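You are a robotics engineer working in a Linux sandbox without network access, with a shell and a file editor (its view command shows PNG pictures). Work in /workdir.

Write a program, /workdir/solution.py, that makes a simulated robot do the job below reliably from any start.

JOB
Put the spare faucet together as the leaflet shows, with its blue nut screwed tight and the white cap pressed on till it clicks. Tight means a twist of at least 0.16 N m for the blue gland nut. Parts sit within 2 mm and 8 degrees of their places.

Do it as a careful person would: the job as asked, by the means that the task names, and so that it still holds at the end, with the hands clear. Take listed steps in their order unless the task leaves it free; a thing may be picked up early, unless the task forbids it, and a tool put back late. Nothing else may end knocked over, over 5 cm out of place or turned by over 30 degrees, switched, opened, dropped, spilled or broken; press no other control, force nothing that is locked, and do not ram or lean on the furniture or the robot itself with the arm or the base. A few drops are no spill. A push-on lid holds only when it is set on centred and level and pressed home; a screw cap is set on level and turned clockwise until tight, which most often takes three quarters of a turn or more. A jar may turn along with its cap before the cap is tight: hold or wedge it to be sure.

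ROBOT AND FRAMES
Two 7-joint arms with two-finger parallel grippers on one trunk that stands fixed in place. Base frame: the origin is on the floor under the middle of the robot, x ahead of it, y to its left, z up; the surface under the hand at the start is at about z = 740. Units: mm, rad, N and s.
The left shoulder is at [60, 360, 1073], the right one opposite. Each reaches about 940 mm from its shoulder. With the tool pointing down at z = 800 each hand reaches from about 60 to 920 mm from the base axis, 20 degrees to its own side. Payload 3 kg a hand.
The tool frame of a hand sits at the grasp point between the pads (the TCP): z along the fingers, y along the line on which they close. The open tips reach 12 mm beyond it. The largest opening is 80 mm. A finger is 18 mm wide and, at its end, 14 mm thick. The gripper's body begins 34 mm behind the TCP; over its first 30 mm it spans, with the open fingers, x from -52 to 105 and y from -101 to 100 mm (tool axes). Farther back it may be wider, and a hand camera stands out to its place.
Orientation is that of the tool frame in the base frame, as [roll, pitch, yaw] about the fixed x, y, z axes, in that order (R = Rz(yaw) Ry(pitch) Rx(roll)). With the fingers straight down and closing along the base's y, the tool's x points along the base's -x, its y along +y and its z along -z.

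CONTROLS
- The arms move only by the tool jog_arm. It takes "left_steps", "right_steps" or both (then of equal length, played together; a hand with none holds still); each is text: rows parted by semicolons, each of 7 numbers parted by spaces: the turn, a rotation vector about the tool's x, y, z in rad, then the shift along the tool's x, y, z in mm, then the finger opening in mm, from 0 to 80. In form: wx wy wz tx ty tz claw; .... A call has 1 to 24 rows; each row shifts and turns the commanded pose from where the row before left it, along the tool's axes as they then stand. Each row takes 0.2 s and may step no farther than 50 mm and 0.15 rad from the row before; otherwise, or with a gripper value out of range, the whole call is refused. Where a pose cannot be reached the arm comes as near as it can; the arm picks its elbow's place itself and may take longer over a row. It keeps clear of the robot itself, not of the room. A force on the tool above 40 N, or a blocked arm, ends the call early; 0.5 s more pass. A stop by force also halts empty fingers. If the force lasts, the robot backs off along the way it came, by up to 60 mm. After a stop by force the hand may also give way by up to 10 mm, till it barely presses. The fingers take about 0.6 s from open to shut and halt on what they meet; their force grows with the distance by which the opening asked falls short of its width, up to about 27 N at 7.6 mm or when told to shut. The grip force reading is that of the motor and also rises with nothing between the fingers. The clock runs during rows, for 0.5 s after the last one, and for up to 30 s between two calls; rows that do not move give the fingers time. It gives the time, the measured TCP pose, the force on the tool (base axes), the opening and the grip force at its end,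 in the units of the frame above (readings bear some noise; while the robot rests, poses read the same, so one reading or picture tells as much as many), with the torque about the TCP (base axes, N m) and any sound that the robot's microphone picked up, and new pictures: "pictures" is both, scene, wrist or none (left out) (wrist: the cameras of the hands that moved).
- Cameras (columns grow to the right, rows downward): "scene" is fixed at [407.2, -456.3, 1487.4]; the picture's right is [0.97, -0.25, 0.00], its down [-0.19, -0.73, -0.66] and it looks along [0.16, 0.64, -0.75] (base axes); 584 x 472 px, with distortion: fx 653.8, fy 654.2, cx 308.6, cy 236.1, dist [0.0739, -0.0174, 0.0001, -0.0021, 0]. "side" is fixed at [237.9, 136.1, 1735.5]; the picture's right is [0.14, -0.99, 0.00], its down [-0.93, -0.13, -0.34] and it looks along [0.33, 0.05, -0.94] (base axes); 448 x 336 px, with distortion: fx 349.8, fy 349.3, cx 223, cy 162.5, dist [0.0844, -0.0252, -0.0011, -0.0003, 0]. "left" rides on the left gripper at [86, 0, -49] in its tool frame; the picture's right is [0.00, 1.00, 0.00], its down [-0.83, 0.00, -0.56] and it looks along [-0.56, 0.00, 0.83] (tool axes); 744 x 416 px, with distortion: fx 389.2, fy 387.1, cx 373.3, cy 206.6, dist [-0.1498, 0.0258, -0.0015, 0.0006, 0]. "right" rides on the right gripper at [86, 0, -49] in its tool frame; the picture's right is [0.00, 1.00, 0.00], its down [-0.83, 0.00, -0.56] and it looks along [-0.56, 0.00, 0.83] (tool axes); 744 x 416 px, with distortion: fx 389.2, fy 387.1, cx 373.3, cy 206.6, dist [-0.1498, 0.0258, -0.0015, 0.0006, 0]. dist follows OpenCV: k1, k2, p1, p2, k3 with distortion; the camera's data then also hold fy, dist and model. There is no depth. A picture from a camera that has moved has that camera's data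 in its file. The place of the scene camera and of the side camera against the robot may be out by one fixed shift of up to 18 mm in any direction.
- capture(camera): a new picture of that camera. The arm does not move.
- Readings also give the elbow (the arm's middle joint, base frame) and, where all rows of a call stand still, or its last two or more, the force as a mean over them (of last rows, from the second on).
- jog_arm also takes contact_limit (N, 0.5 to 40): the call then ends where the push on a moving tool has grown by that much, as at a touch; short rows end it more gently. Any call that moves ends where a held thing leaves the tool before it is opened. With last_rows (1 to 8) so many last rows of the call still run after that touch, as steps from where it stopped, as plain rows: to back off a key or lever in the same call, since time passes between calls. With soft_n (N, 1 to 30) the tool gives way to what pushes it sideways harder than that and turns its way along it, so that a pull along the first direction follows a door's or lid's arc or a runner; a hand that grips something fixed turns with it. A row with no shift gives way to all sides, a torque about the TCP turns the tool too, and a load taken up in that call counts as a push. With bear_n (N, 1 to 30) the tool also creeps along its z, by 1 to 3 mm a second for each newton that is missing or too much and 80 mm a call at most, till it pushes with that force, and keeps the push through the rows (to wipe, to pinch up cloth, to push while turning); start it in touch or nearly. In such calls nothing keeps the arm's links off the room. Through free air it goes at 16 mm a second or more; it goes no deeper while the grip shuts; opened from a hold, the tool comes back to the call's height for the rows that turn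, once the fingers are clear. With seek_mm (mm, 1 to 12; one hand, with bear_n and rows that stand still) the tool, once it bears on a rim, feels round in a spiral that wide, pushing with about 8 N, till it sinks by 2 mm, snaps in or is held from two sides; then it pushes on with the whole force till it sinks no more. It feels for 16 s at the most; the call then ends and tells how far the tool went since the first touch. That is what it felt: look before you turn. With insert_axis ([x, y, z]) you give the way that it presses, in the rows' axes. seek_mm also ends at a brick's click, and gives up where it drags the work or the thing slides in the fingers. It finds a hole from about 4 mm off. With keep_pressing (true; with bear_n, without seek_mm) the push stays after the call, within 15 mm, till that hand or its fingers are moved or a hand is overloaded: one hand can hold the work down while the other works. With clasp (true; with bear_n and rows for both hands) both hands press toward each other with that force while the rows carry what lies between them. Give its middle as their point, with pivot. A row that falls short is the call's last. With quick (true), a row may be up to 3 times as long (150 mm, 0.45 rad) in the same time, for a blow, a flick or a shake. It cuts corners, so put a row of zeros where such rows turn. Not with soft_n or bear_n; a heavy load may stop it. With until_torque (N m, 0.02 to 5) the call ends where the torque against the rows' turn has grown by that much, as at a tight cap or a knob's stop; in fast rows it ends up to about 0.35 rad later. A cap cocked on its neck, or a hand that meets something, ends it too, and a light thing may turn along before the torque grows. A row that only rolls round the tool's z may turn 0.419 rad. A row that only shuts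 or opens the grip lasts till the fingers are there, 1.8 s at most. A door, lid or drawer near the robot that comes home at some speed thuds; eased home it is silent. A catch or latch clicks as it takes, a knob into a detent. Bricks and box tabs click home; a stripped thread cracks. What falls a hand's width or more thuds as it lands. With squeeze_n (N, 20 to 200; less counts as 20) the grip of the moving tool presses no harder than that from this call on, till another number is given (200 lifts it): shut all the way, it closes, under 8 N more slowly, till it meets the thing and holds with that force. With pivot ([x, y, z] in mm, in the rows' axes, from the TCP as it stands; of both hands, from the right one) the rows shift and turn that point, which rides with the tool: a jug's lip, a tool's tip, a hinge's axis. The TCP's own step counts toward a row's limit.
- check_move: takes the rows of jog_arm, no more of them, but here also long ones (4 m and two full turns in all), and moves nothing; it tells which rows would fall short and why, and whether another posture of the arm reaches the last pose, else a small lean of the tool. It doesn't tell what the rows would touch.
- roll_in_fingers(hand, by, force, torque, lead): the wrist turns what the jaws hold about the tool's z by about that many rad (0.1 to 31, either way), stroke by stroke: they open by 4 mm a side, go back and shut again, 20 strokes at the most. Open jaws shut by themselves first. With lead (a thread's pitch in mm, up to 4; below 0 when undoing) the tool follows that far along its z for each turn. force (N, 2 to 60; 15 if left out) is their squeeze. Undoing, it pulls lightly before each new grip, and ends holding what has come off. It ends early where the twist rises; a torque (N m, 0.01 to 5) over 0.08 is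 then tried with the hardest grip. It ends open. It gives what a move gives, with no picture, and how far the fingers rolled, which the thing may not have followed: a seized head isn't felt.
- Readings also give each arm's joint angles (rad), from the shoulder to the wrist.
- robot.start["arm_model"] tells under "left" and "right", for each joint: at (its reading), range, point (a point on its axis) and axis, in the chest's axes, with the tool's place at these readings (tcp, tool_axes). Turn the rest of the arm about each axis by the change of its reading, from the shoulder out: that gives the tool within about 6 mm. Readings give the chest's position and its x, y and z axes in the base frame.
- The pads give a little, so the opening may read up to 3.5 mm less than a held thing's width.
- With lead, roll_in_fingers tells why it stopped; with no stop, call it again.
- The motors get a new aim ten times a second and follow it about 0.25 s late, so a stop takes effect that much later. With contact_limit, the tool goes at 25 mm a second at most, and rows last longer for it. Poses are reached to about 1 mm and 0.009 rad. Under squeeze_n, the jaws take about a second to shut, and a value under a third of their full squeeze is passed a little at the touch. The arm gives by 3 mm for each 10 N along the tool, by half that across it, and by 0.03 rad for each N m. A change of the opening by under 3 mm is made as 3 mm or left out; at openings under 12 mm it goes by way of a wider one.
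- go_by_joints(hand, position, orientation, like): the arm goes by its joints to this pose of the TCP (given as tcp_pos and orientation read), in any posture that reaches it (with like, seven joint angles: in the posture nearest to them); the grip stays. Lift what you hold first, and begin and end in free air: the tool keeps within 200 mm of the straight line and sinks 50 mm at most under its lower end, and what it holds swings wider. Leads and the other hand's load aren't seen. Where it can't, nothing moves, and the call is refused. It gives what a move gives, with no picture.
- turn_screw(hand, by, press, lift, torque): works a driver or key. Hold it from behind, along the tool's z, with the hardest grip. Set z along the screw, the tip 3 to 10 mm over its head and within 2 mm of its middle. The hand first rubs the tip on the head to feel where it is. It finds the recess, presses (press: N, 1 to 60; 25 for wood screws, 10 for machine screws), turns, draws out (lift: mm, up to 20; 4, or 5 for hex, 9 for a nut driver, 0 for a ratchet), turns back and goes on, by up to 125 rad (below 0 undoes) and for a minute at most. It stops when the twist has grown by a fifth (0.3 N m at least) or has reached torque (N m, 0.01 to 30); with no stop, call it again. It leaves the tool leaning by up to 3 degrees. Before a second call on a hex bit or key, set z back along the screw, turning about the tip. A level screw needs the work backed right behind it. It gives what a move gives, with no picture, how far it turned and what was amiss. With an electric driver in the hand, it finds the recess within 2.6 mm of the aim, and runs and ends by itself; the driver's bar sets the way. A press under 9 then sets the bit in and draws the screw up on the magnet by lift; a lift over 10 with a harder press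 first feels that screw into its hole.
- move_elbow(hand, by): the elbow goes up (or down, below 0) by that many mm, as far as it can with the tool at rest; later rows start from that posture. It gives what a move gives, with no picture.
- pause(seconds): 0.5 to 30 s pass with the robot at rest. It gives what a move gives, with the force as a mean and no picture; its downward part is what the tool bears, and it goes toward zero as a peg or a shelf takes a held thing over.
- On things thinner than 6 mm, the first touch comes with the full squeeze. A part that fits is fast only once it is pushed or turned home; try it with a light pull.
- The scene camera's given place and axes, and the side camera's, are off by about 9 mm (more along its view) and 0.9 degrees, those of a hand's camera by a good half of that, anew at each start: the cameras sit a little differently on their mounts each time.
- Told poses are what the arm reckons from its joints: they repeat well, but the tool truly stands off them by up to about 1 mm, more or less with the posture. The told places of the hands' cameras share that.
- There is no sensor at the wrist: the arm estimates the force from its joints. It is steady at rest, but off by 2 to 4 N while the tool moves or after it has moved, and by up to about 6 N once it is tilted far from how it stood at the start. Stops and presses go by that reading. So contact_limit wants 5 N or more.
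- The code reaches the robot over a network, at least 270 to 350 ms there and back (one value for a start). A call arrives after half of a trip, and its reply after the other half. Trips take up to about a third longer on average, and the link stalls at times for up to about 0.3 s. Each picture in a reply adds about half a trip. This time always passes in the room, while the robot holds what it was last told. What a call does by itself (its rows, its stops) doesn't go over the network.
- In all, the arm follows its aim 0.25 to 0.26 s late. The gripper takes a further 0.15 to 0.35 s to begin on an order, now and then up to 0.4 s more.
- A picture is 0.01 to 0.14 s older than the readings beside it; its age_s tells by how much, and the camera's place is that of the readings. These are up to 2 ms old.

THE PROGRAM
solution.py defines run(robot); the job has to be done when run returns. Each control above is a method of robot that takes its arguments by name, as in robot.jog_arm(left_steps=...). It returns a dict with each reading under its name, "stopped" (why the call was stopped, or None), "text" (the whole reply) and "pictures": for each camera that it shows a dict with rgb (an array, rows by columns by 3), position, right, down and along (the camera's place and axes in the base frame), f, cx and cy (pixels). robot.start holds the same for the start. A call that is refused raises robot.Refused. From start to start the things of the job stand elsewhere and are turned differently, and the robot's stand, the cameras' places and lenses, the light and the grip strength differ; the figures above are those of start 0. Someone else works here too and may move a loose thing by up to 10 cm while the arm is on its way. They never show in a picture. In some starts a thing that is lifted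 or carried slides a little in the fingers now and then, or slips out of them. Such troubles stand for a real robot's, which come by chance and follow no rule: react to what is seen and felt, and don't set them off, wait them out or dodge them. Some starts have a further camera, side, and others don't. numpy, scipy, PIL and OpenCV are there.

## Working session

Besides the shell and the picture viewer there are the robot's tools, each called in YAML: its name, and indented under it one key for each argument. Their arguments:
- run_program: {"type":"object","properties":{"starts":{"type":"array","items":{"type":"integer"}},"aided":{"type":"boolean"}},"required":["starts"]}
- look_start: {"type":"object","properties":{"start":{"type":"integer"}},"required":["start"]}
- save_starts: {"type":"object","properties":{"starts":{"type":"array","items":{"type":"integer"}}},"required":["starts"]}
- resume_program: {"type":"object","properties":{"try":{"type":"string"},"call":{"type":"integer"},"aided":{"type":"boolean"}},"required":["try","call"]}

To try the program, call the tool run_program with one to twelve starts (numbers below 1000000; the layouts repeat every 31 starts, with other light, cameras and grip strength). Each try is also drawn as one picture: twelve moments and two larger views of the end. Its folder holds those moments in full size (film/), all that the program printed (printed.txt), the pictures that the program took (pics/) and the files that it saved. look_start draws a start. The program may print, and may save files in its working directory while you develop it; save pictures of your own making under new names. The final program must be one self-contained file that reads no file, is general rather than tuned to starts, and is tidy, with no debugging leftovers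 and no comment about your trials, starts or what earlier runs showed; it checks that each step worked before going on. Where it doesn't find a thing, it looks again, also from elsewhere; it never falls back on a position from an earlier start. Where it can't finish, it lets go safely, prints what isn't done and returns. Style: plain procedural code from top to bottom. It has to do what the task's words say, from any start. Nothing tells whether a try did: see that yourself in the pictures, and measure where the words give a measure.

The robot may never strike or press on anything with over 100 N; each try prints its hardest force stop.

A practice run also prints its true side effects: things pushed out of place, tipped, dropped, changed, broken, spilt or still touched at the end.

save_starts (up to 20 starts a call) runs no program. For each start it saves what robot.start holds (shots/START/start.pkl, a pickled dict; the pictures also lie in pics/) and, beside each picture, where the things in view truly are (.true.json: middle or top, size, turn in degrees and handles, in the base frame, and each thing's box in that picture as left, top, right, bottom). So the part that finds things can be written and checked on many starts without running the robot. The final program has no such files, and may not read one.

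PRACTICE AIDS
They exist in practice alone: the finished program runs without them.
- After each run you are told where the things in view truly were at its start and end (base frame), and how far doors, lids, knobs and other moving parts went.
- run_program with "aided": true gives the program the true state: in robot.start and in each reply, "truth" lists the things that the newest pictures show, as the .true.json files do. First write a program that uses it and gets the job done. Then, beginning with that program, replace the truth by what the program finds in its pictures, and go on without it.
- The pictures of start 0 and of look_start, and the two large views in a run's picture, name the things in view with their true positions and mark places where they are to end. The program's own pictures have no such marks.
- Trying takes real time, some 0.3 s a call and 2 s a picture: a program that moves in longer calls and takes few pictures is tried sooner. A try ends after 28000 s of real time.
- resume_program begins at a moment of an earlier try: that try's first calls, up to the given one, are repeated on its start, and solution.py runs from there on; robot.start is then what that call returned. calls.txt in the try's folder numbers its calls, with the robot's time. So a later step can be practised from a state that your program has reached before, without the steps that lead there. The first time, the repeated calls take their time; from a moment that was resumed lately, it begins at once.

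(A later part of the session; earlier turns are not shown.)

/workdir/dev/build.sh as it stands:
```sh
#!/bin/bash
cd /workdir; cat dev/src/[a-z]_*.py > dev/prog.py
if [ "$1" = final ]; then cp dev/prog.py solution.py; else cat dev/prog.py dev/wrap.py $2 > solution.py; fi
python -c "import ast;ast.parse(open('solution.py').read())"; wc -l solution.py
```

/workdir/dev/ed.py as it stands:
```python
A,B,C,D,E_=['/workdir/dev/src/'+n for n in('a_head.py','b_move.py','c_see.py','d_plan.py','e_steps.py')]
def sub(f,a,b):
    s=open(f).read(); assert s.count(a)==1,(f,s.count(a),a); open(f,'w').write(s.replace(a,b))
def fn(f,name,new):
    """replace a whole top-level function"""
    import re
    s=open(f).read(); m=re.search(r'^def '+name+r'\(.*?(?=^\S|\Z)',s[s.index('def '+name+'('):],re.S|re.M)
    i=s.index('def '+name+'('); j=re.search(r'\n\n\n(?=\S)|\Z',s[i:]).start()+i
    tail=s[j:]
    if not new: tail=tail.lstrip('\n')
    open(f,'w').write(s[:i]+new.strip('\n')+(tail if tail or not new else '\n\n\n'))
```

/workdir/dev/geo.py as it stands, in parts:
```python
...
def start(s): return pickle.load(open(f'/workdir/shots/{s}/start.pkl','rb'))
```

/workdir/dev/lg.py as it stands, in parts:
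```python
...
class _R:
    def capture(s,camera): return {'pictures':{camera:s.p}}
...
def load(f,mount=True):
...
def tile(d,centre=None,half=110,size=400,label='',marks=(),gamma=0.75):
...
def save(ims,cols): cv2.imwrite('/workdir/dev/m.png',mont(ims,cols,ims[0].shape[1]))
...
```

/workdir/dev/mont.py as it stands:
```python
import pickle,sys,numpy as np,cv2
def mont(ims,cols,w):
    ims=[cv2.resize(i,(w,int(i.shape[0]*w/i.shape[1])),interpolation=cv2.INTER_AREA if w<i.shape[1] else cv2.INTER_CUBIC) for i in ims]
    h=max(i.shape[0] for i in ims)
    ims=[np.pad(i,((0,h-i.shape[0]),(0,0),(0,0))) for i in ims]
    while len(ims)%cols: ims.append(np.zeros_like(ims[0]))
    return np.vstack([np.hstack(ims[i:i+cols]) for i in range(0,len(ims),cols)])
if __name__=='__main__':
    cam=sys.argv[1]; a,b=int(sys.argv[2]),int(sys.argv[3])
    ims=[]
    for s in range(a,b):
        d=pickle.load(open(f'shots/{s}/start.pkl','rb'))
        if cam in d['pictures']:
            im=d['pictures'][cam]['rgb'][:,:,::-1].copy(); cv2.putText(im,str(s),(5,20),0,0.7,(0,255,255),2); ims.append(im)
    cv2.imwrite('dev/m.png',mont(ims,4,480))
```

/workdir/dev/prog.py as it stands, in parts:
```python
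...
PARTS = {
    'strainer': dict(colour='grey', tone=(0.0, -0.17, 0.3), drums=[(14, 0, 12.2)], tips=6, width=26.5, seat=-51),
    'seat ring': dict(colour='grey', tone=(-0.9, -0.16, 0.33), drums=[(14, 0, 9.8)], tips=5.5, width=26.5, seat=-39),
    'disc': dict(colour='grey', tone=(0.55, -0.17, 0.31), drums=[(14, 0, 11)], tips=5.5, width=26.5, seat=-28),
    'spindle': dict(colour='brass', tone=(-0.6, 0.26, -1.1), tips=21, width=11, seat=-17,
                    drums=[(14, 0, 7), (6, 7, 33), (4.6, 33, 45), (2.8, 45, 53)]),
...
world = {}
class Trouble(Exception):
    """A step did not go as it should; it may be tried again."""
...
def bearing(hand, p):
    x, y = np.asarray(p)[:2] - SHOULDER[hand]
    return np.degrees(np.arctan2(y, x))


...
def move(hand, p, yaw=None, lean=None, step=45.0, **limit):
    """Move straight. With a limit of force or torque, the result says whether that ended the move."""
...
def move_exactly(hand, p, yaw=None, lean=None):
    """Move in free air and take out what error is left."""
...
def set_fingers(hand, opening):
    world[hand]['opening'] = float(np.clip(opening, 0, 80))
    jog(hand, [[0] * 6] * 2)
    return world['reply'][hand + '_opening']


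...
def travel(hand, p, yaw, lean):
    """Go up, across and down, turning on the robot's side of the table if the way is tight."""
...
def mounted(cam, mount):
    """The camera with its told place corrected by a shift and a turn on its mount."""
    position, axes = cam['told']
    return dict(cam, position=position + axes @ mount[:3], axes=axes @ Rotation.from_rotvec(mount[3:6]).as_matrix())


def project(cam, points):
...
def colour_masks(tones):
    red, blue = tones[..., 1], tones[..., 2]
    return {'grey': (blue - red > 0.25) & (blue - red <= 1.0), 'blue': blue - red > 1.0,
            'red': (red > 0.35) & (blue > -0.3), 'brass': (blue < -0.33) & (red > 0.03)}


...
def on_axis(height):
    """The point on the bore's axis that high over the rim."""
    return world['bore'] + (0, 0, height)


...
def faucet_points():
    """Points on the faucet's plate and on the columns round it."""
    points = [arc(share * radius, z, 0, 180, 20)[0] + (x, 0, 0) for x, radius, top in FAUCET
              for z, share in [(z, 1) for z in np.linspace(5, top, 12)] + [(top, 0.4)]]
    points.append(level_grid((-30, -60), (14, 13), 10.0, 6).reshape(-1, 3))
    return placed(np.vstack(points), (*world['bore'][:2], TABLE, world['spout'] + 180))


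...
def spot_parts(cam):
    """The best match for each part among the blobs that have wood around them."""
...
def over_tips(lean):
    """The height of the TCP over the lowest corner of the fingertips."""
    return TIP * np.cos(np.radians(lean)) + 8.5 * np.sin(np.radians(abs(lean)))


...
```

View /workdir/dev/m.png

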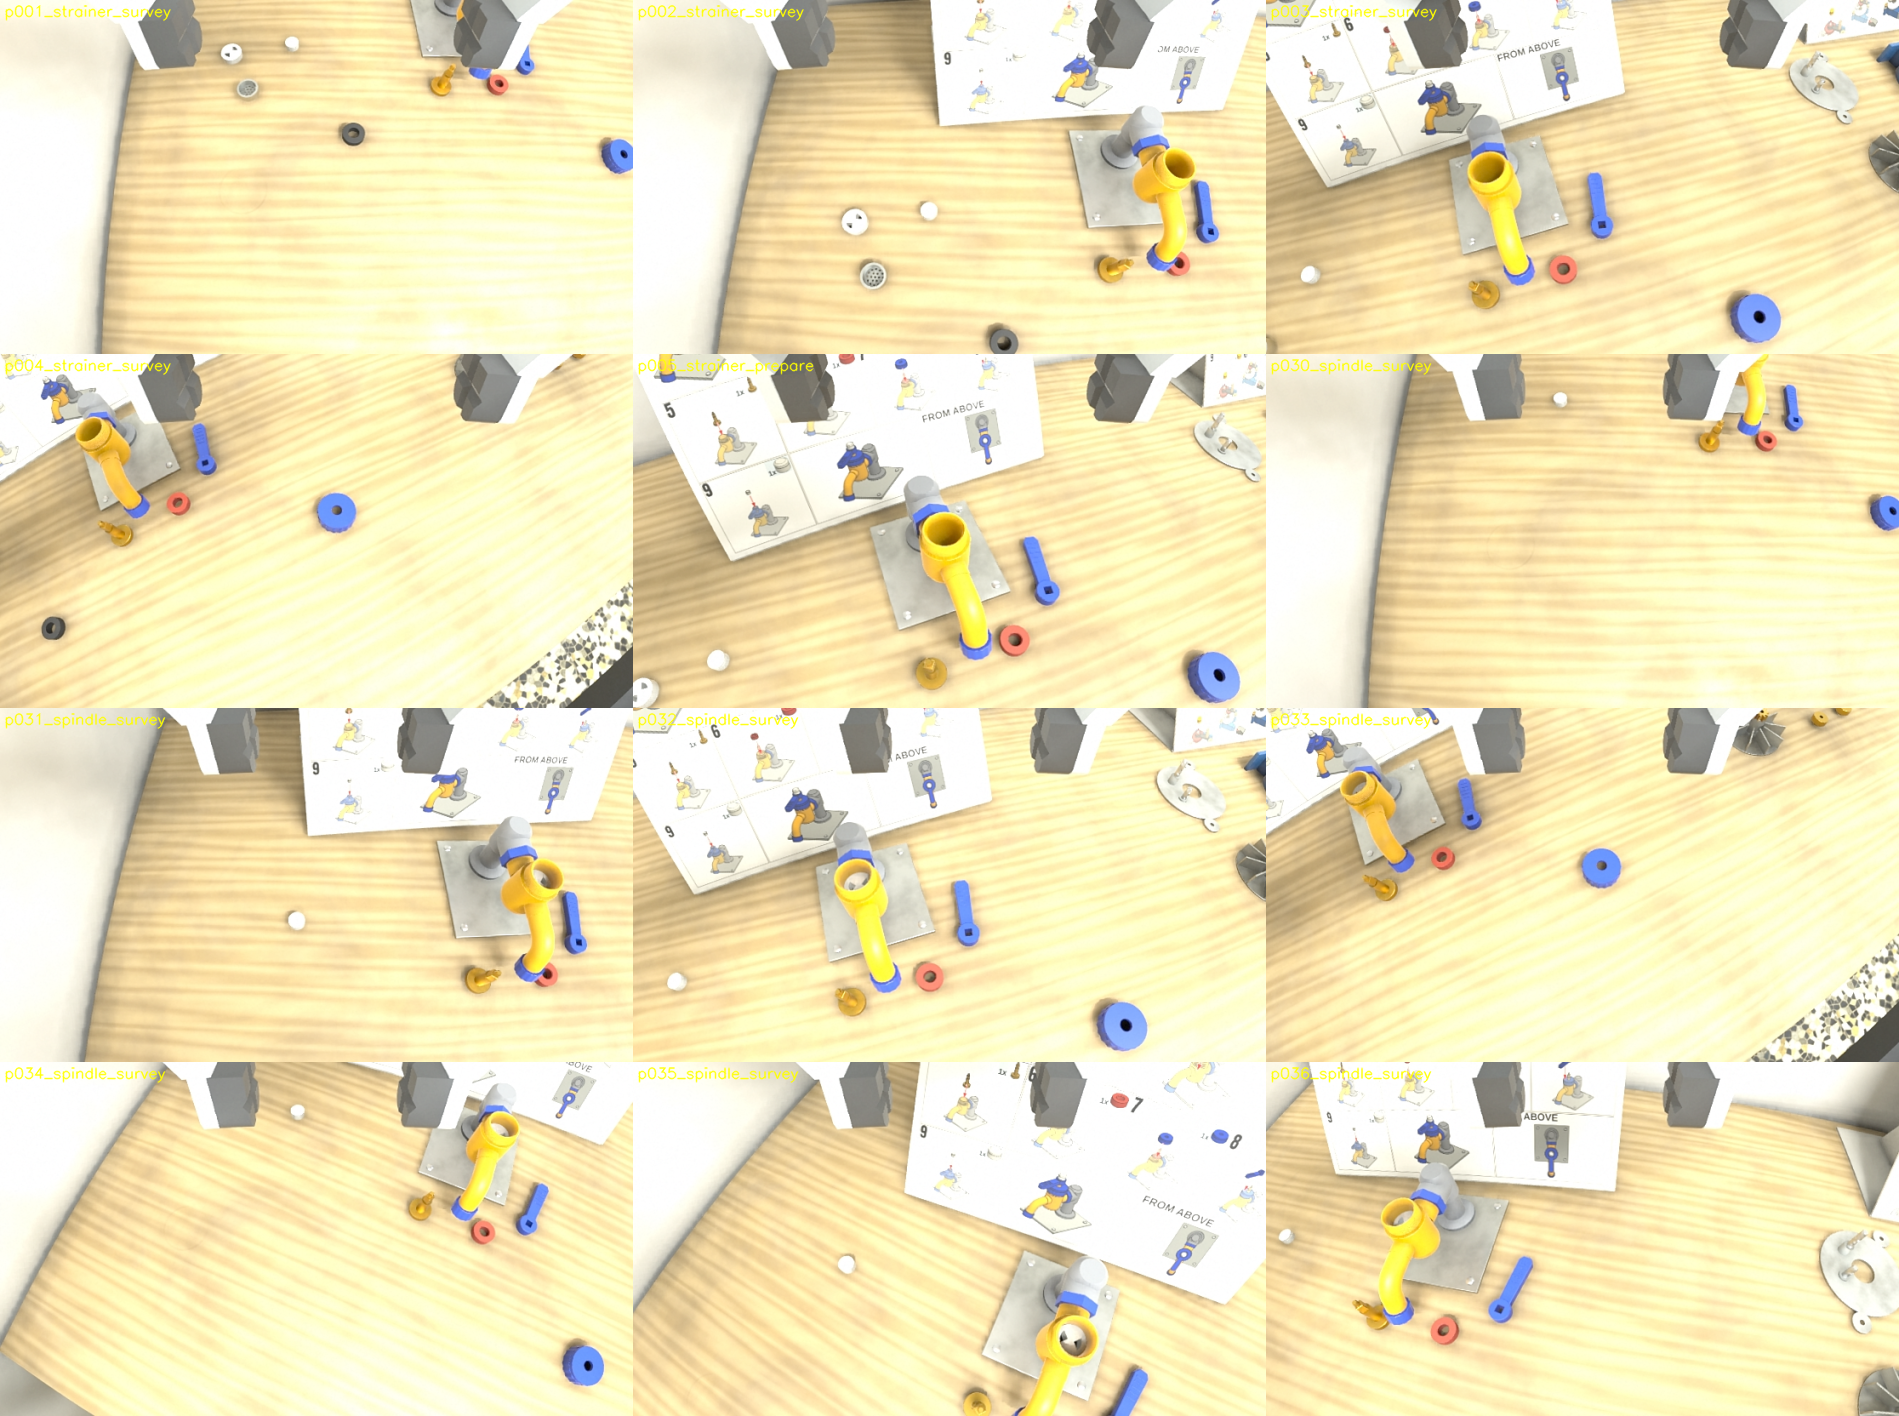

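```bash
cd /workdir; cat > /tmp/t.py <<'EOF'
import sys; sys.path.insert(0,'dev')
from lg import *
ims=[]
for n in (32,33,34):
    d=load(glob.glob(f'runs/026_start157/p{n:03d}*')[0]); cam=d['cam']
    print(world['spout'], world['bore'], {k:round(v['score'],2) for k,v in spot_parts(cam).items()})
    ims.append(tile(d,size=630,marks=[(project(cam,faucet_points()),(0,0,255))]))
    m=colour_masks(cam['tones']); im=np.zeros((416,744,3),np.uint8)
    for k,c in dict(grey=(200,200,200),blue=(255,0,0),red=(0,0,255),brass=(0,200,255)).items(): im[m[k]]=c
    ims.append(cv2.resize(im[::-1,::-1],ims[-1].shape[1::-1]))
save(ims[0::2]+ims[1::2],3)
EOF
python /tmp/t.py
```

```text
0.0 [720.21103617 120.14648262 845.        ] {'cap': np.float64(0.67), 'nut': np.float64(0.84), 'lever': np.float64(0.87)}
0.0 [720.21103617 120.14648262 845.        ] {'nut': np.float64(0.88), 'lever': np.float64(0.86)}
0.0 [720.21103617 120.14648262 845.        ] {'cap': np.float64(0.74), 'nut': np.float64(0.86), 'lever': np.float64(0.83)}
```

View /workdir/dev/m.png

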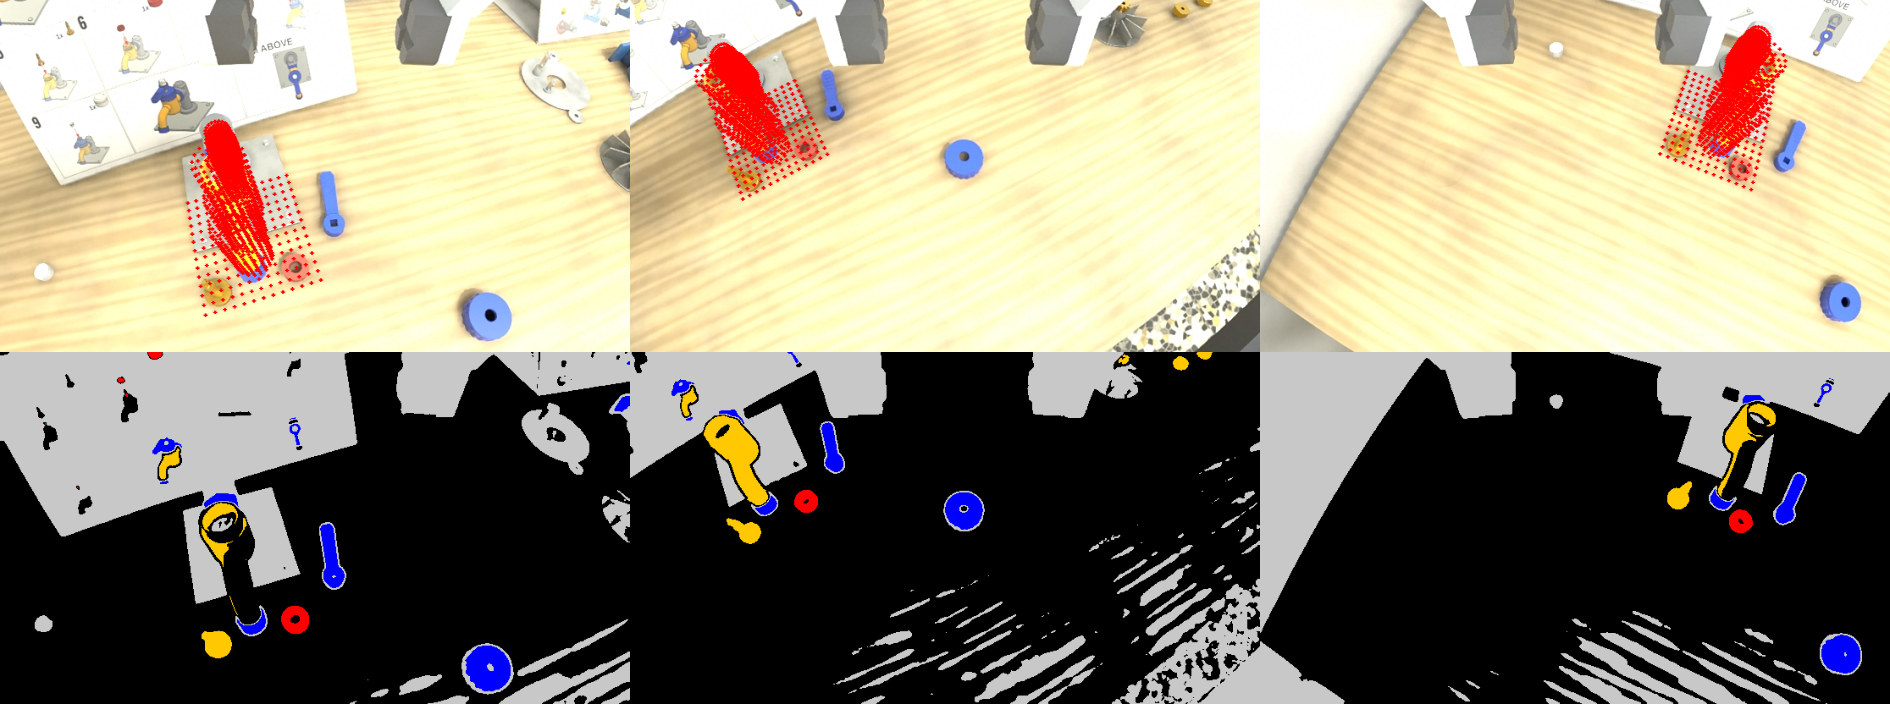

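```bash
cd /workdir; ls shots | tr '\n' ' '; cat > /tmp/t.py <<'EOF'
import pickle,glob,numpy as np
rows=[]
for f in glob.glob('shots/*/start.pkl'):
    s=pickle.load(open(f,'rb')); 
    o=[int(f.split('/')[1])]
    for c in('left','right'):
        im=s['pictures'][c]['rgb'][:280].reshape(-1,3).astype(float)
        w=np.log(im[:,0]+6)-np.log(im[:,2]+6); m=(w>0.25)&(w<1)
        o+= [*np.median(im[m],0), round(100*np.mean(im[m][:,0]>250))]
    rows.append(o)
rows=np.array(rows); print(rows[np.argsort(rows[:,2])].astype(int))
EOF
python /tmp/t.py
```

```text
0 1 10 11 12 13 14 15 16 17 18 19 2 20 21 22 23 24 25 26 27 28 29 3 30 31 32 33 4 5 6 62 7 8 9 [[ 29  60  43  26   0 144 120  81   0]
 [  1 104  83  56   0 149 117  78   0]
 [ 12 109  88  60   0 132 109  78   0]
 [ 33 111  93  65   0 111  88  60   0]
 [  6 114  93  62   0 131 113  79   0]
 [ 14 115  94  64   0 138 111  72   0]
 [ 19 120  96  61   0 121  97  62   0]
 [ 27 115  98  68   0 148 125  88   0]
 [ 13 121 100  68   0 124 103  69   0]
 [ 20 125 101  66   0 115  98  65   0]
 [ 24 122 102  70   0 119  96  64   0]
 [  2 127 102  68   0 125 105  71   0]
 [ 26 130 102  67   0 121  93  58   0]
 [  0 118 102  70   0 142 121  81   0]
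 [ 23 131 104  69   0 105  92  63   0]
 [  3 128 105  67   0 155 120  73   0]
 [  5 119 107  75   0 157 128  85   0]
 [ 25 128 108  74   0 164 139  95   0]
 [ 18 137 108  70   0 136 115  79   0]
 [  9 134 108  71   0 163 135  91   0]
 [ 15 128 109  80   0 132 110  77   0]
 [ 62 135 111  77   0 168 136  94   0]
 [ 28 131 111  76   0 151 127  88   0]
 [ 31 139 111  72   0 127 107  72   0]
 [ 21 141 112  71   0 141 114  70   0]
 [  7 135 114  78   0 124 103  69   0]
 [ 17 137 115  77   0 154 129  85   0]
 [ 32 142 116  78   0 111  92  61   0]
 [ 10 138 116  79   0 153 121  78   0]
 [ 30 144 119  83   0 115  92  55   0]
 [ 22 142 121  86   0 195 166 113   0]
 [ 16 169 126  79   0 139 112  76   0]
 [  4 150 128  85   0 159 135  92   0]
 [ 11 155 130  89   0 134 109  74   0]
 [  8 155 131  92   0 144 120  85   0]]
```

save_starts:
  starts: [1000,1001,1002,1003,1004,1005,1006,1007,1008,1009,1010,1011,1012,1013,1014,1015,1016,1017,1018,1019]

```text
shots/1000: start.pkl, pics/000_scene.true.json, pics/000_right.true.json, pics/000_left.true.json, pics/000_side.true.json
shots/1001: start.pkl, pics/000_scene.true.json, pics/000_right.true.json, pics/000_left.true.json, pics/000_side.true.json
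shots/1002: start.pkl, pics/000_scene.true.json, pics/000_right.true.json, pics/000_left.true.json, pics/000_side.true.json
shots/1003: start.pkl, pics/000_scene.true.json, pics/000_right.true.json, pics/000_left.true.json, pics/000_side.true.json
shots/1004: start.pkl, pics/000_scene.true.json, pics/000_right.true.json, pics/000_left.true.json, pics/000_side.true.json
shots/1005: start.pkl, pics/000_scene.true.json, pics/000_right.true.json, pics/000_left.true.json, pics/000_side.true.json
shots/1006: start.pkl, pics/000_scene.true.json, pics/000_right.true.json, pics/000_left.true.json, pics/000_side.true.json
shots/1007: start.pkl, pics/000_scene.true.json, pics/000_right.true.json, pics/000_left.true.json, pics/000_side.true.json
shots/1008: start.pkl, pics/000_scene.true.json, pics/000_right.true.json, pics/000_left.true.json, pics/000_side.true.json
shots/1009: start.pkl, pics/000_scene.true.json, pics/000_right.true.json, pics/000_left.true.json, pics/000_side.true.json
shots/1010: start.pkl, pics/000_scene.true.json, pics/000_right.true.json, pics/000_left.true.json, pics/000_side.true.json
shots/1011: start.pkl, pics/000_scene.true.json, pics/000_right.true.json, pics/000_left.true.json, pics/000_side.true.json
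shots/1012: start.pkl, pics/000_scene.true.json, pics/000_right.true.json, pics/000_left.true.json, pics/000_side.true.json
shots/1013: start.pkl, pics/000_scene.true.json, pics/000_right.true.json, pics/000_left.true.json, pics/000_side.true.json
shots/1014: start.pkl, pics/000_scene.true.json, pics/000_right.true.json, pics/000_left.true.json, pics/000_side.true.json
shots/1015: start.pkl, pics/000_scene.true.json, pics/000_right.true.json, pics/000_left.true.json, pics/000_side.true.json
shots/1016: start.pkl, pics/000_scene.true.json, pics/000_right.true.json, pics/000_left.true.json, pics/000_side.true.json
shots/1017: start.pkl, pics/000_scene.true.json, pics/000_right.true.json, pics/000_left.true.json, pics/000_side.true.json
shots/1018: start.pkl, pics/000_scene.true.json, pics/000_right.true.json, pics/000_left.true.json, pics/000_side.true.json
shots/1019: start.pkl, pics/000_scene.true.json, pics/000_right.true.json, pics/000_left.true.json, pics/000_side.true.json
```

save_starts:
  starts: [1020,1021,1022,1023,1024,1025,1026,1027,1028,1029,1030,1031,1032,1033,1034,1035,1036,1037,1038,1039]

```text
shots/1020: start.pkl, pics/000_scene.true.json, pics/000_right.true.json, pics/000_left.true.json, pics/000_side.true.json
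shots/1021: start.pkl, pics/000_scene.true.json, pics/000_right.true.json, pics/000_left.true.json, pics/000_side.true.json
shots/1022: start.pkl, pics/000_scene.true.json, pics/000_right.true.json, pics/000_left.true.json, pics/000_side.true.json
shots/1023: start.pkl, pics/000_scene.true.json, pics/000_right.true.json, pics/000_left.true.json, pics/000_side.true.json
shots/1024: start.pkl, pics/000_scene.true.json, pics/000_right.true.json, pics/000_left.true.json, pics/000_side.true.json
shots/1025: start.pkl, pics/000_scene.true.json, pics/000_right.true.json, pics/000_left.true.json, pics/000_side.true.json
shots/1026: start.pkl, pics/000_scene.true.json, pics/000_right.true.json, pics/000_left.true.json, pics/000_side.true.json
shots/1027: start.pkl, pics/000_scene.true.json, pics/000_right.true.json, pics/000_left.true.json, pics/000_side.true.json
shots/1028: start.pkl, pics/000_scene.true.json, pics/000_right.true.json, pics/000_left.true.json, pics/000_side.true.json
shots/1029: start.pkl, pics/000_scene.true.json, pics/000_right.true.json, pics/000_left.true.json, pics/000_side.true.json
shots/1030: start.pkl, pics/000_scene.true.json, pics/000_right.true.json, pics/000_left.true.json, pics/000_side.true.json
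shots/1031: start.pkl, pics/000_scene.true.json, pics/000_right.true.json, pics/000_left.true.json, pics/000_side.true.json
shots/1032: start.pkl, pics/000_scene.true.json, pics/000_right.true.json, pics/000_left.true.json, pics/000_side.true.json
shots/1033: start.pkl, pics/000_scene.true.json, pics/000_right.true.json, pics/000_left.true.json, pics/000_side.true.json
shots/1034: start.pkl, pics/000_scene.true.json, pics/000_right.true.json, pics/000_left.true.json, pics/000_side.true.json
shots/1035: start.pkl, pics/000_scene.true.json, pics/000_right.true.json, pics/000_left.true.json, pics/000_side.true.json
shots/1036: start.pkl, pics/000_scene.true.json, pics/000_right.true.json, pics/000_left.true.json, pics/000_side.true.json
shots/1037: start.pkl, pics/000_scene.true.json, pics/000_right.true.json, pics/000_left.true.json, pics/000_side.true.json
shots/1038: start.pkl, pics/000_scene.true.json, pics/000_right.true.json, pics/000_left.true.json, pics/000_side.true.json
shots/1039: start.pkl, pics/000_scene.true.json, pics/000_right.true.json, pics/000_left.true.json, pics/000_side.true.json
```

save_starts:
  starts: [1040,1041,1042,1043,1044,1045,1046,1047,1048,1049,1050,1051,1052,1053,1054,1055,1056,1057,1058,157]

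```text
shots/1040: start.pkl, pics/000_scene.true.json, pics/000_right.true.json, pics/000_left.true.json, pics/000_side.true.json
shots/1041: start.pkl, pics/000_scene.true.json, pics/000_right.true.json, pics/000_left.true.json, pics/000_side.true.json
shots/1042: start.pkl, pics/000_scene.true.json, pics/000_right.true.json, pics/000_left.true.json, pics/000_side.true.json
shots/1043: start.pkl, pics/000_scene.true.json, pics/000_right.true.json, pics/000_left.true.json, pics/000_side.true.json
shots/1044: start.pkl, pics/000_scene.true.json, pics/000_right.true.json, pics/000_left.true.json, pics/000_side.true.json
shots/1045: start.pkl, pics/000_scene.true.json, pics/000_right.true.json, pics/000_left.true.json, pics/000_side.true.json
shots/1046: start.pkl, pics/000_scene.true.json, pics/000_right.true.json, pics/000_left.true.json, pics/000_side.true.json
shots/1047: start.pkl, pics/000_scene.true.json, pics/000_right.true.json, pics/000_left.true.json, pics/000_side.true.json
shots/1048: start.pkl, pics/000_scene.true.json, pics/000_right.true.json, pics/000_left.true.json, pics/000_side.true.json
shots/1049: start.pkl, pics/000_scene.true.json, pics/000_right.true.json, pics/000_left.true.json, pics/000_side.true.json
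shots/1050: start.pkl, pics/000_scene.true.json, pics/000_right.true.json, pics/000_left.true.json, pics/000_side.true.json
shots/1051: start.pkl, pics/000_scene.true.json, pics/000_right.true.json, pics/000_left.true.json, pics/000_side.true.json
shots/1052: start.pkl, pics/000_scene.true.json, pics/000_right.true.json, pics/000_left.true.json, pics/000_side.true.json
shots/1053: start.pkl, pics/000_scene.true.json, pics/000_right.true.json, pics/000_left.true.json, pics/000_side.true.json
shots/1054: start.pkl, pics/000_scene.true.json, pics/000_right.true.json, pics/000_left.true.json, pics/000_side.true.json
shots/1055: start.pkl, pics/000_scene.true.json, pics/000_right.true.json, pics/000_left.true.json, pics/000_side.true.json
shots/1056: start.pkl, pics/000_scene.true.json, pics/000_right.true.json, pics/000_left.true.json, pics/000_side.true.json
shots/1057: start.pkl, pics/000_scene.true.json, pics/000_right.true.json, pics/000_left.true.json, pics/000_side.true.json
shots/1058: start.pkl, pics/000_scene.true.json, pics/000_right.true.json, pics/000_left.true.json, pics/000_side.true.json
shots/157: start.pkl, pics/000_scene.true.json, pics/000_right.true.json, pics/000_left.true.json, pics/000_side.true.json
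```

```bash
cd /workdir; cat > /tmp/t.py <<'EOF'
import pickle,glob,numpy as np,cv2
rows=[]
for f in glob.glob('shots/*/start.pkl'):
    s=pickle.load(open(f,'rb')); 
    o=[int(f.split('/')[1])]
    for c in('left','right'):
        rgb=s['pictures'][c]['rgb']
        im=rgb[:280].reshape(-1,3).astype(float)
        w=np.log(im[:,0]+6)-np.log(im[:,2]+6); m=(w>0.25)&(w<1)
        g=rgb[:,:,1].astype(np.float32); n=np.median(np.abs(g-cv2.blur(g,(3,3))))
        o+= [*np.median(im[m],0), round(100*np.mean(im[m][:,0]>250)), round(10*n)]
    rows.append(o)
rows=np.array(rows).astype(int); r=rows[np.argsort(rows[:,2])]; print(len(r)); print(r[:7]); print(r[-9:])
r=rows[np.argsort(rows[:,7])]; print(r[:4]); print(r[-5:])
print(np.percentile(rows[:,5],[0,10,50,90,100]), np.percentile(np.log(rows[:,1]/rows[:,2]),[0,10,50,90,100]), np.percentile(np.log(rows[:,3]/rows[:,2]),[0,10,50,90,100]))
EOF
python /tmp/t.py
```

```text
95
[[  29   60   43   26    0    6  144  120   81    0   14]
 [1019   98   83   55    0    9  137  115   78    0    8]
 [   1  104   83   56    0    6  149  117   78    0    6]
 [1026   97   84   58    0    7  121   99   65    0    7]
 [  12  109   88   60    0   10  132  109   78    0    8]
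 [1020  116   91   60    0   11  120   97   65    0   10]
 [1057  118   92   61    0    8  128  102   67    0    6]]
[[   8  155  131   92    0   13  144  120   85    0   12]
 [1016  161  131   88    0    7  154  129   88    0   11]
 [1006  166  134   89    0    8  184  155  103    0   10]
 [1053  171  138   91    0    7  150  135   94    0   13]
 [1058  164  138   91    0    9  156  127   82    0    9]
 [1002  157  139   98    0   14  158  132   91    0   11]
 [1021  164  141   97    0    6  164  138   91    0   10]
 [1051  184  150   98    0   13  170  144   97    0   12]
 [ 157  254  227  155   63    8  150  127   82    0   11]]
[[ 33 111  93  65   0  10 111  88  60   0   7]
 [ 23 131 104  69   0   9 105  92  63   0   6]
 [ 30 144 119  83   0  10 115  92  55   0  11]
 [ 32 142 116  78   0  14 111  92  61   0  14]]
[[1024  139  121   80    0   10  165  145   98    0   10]
 [1042  161  131   80    0    7  189  150   94    0   16]
 [1008  137  118   80    0    8  173  152  102    0   10]
 [1006  166  134   89    0    8  184  155  103    0   10]
 [  22  142  121   86    0    6  195  166  113    0    8]]
[ 4.  6.  8. 13. 16.] [0.10629466 0.14462123 0.20155292 0.23689254 0.33314445] [-0.50310358 -0.45147975 -0.40546511 -0.35959778 -0.27193372]
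```

```bash
cd /workdir; cat > /tmp/e.py <<'EOF'
import sys; sys.path.insert(0,'/workdir/dev')
from ed import *
fn(C,'shoot','''
def tones_of(soft, hand):
    """Log brightness, red and blue of each pixel against the wood, made good where the picture is overexposed."""
    red, green, blue = np.moveaxis(np.log(soft + 6), -1, 0)
    tones = np.dstack([green, red - green, blue - green])
    clipped = np.moveaxis(soft > 248, -1, 0)
    if 'wood' not in world[hand]:
        warm = (red - blue > 0.3) & (red - blue < 1.0)
        world[hand]['wood'] = np.r_[np.median(green[warm]), np.median(tones[warm & ~clipped[0], 1:], axis=0)]
    tones -= world[hand]['wood'].astype(np.float32)
    glare = clipped[1] & (tones[..., 0] + tones[..., 2] < 0.42)
    tones[glare, 2] = np.minimum(tones[glare, 2], 0)
    tones[clipped[0], 1] = np.maximum(tones[clipped[0], 1], -0.5 * tones[clipped[0], 2])
    tones[..., 0] += np.clip((soft[..., 2] - 235) / 20, 0, 1) * np.maximum(0, 0.5 - tones[..., 0])
    return tones


def shoot(hand):
    shot = world['robot'].capture(camera=hand)['pictures'][hand]
    u, _, vt = np.linalg.svd(np.column_stack([shot['right'], shot['down'], shot['along']]))
    soft = cv2.GaussianBlur(shot['rgb'].astype(np.float32), (0, 0), 0.7)
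    cam = dict(told=(np.array(shot['position'], float), u @ vt), soft=soft, tones=tones_of(soft, hand),
               matrix=np.array([[shot['f'], 0, shot['cx']], [0, shot['fy'], shot['cy']], [0, 0, 1]]),
               dist=np.array(shot['dist'], float))
    return mounted(cam, world[hand]['mount'])
''')
fn(E_,'screw_nut','''
def screw_nut():
    """Turn the nut down by quarter turns until it holds a twist well over the one asked for."""
    hand, lean = 'left', world['lean']
    p, yaw = on_axis(over_tips(lean)), bearing(hand, world['bore']) + 45
    world[hand]['opening'] = 54
    travel(hand, p, yaw, lean)
    total = 0
    for _ in range(20):
        move_exactly(hand, p, yaw, lean)
        set_fingers(hand, 0)
        stopped = move(hand, p - (0, 0, 1), yaw - 90, until_torque=0.3)
        total += yaw - world[hand]['yaw']
        if stopped:                       # the stop takes the twist off, so it is put on again to be read
            move(hand, world[hand]['p'], world[hand]['yaw'] - 1.2)
        twist = world['reply'][hand + '_wrist_torque'][2]
        set_fingers(hand, 54)
        twist -= world['reply'][hand + '_wrist_torque'][2]
        if stopped:
            print('  stroke', round(total), round(twist, 2))
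        if stopped and twist > 0.35:
            if total < 800:
                break
            return
    raise Trouble('the nut did not run down and tighten')
''')
EOF
python /tmp/e.py; dev/build.sh; cat > /tmp/t.py <<'EOF'
import sys; sys.path.insert(0,'dev')
from lg import *
ims=[]
d=load(glob.glob(f'runs/026_start157/p001*')[0]); del world['left']['wood']; shoot('left'); wood=world['left']['wood']; print(wood)
for n in (1,2,3,4,13,33):
    d=load(glob.glob(f'runs/026_start157/p{n:03d}*')[0]); world['left']['wood']=wood; cam=shoot('left'); world['spout']=180; world['bore']=np.array([720,120,845.]); world['todo']=list(PARTS)
    print({k:(round(float(v['score']),2),*np.round(v['pose'][:2]).astype(int).tolist()) for k,v in spot_parts(cam).items()})
    m=colour_masks(cam['tones']); im=np.zeros((416,744,3),np.uint8)
    for k,c in dict(grey=(200,200,200),blue=(255,0,0),red=(0,0,255),brass=(0,200,255)).items(): im[m[k]]=c
    ims.append(cv2.resize(im[::-1,::-1],(500,280)))
save(ims,3)
EOF
python /tmp/t.py; ls runs/026_start161 | tr '\n' ' '; tail -22 runs/026_start161/calls.txt | tr '\n' ';'
```

```text
1156 solution.py
[ 5.487931    0.16220236 -0.37899637]
{'seat ring': (0.79, 574, 277), 'strainer': (0.84, 644, 410), 'disc': (0.91, 705, 435), 'cap': (0.87, 716, 350), 'packing ring': (0.86, 643, 66), 'spindle': (0.84, 641, 152)}
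{'strainer': (0.94, 643, 412), 'disc': (0.97, 705, 436), 'cap': (0.96, 716, 352), 'lever': (0.87, 673, 11), 'packing ring': (0.53, 636, 63), 'spindle': (0.87, 639, 152)}
{'cap': (0.88, 714, 352), 'nut': (0.91, 526, -95), 'lever': (0.92, 672, 19), 'packing ring': (0.93, 640, 74), 'spindle': (0.88, 639, 157)}
{'seat ring': (0.74, 570, 280), 'nut': (0.92, 527, -93), 'lever': (0.89, 671, 19), 'packing ring': (0.89, 638, 73), 'spindle': (0.84, 636, 155)}
{'cap': (0.87, 716, 360), 'disc': (0.94, 705, 445)}
{'nut': (0.9, 530, -84), 'lever': (0.89, 674, 28), 'packing ring': (0.91, 641, 82), 'spindle': (0.84, 639, 164)}
calls.txt film film.png p001_strainer_survey.pkl p002_strainer_survey.pkl p003_strainer_survey.pkl p004_strainer_survey.pkl p005_strainer_prepare.pkl p006_strainer_calibrate_on_bore.pkl p007_strainer_calibrate_on_bore.pkl p008_strainer_calibrate_on_bore.pkl p009_strainer_calibrate_on_bore.pkl p010_strainer_calibrate_on_bore.pkl p011_strainer_calibrate_on_bore.pkl p012_strainer_calibrate_on_bore.pkl p013_strainer_look_closely.pkl p014_strainer_look_closely.pkl p015_strainer_take.pkl p016_strainer_put_on.pkl p017_strainer_look_at_faucet.pkl p018_seatring_look_closely.pkl p019_seatring_look_closely.pkl p020_seatring_take.pkl p021_seatring_put_on.pkl p022_seatring_look_at_faucet.pkl p023_disc_calibrate_on_part.pkl p024_disc_calibrate_on_part.pkl p025_disc_calibrate_on_part.pkl p026_disc_calibrate_on_part.pkl pics printed.txt solution.py world.pkl 116 170.1 s jog_arm;117 171.1 s jog_arm;118 171.5 s capture;119 174.8 s jog_arm;120 176.0 s jog_arm;121 177.0 s jog_arm;122 177.3 s capture;123 178.9 s jog_arm;124 183.8 s jog_arm;125 185.2 s move_elbow;126 186.2 s jog_arm;127 187.2 s jog_arm;128 187.5 s capture;129 188.9 s jog_arm;130 191.8 s jog_arm;131 192.9 s jog_arm;132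 193.9 s jog_arm;133 194.9 s jog_arm;134 195.9 s jog_arm;135 196.3 s capture;136 197.6 s jog_arm;137 200.0 s jog_arm;
```

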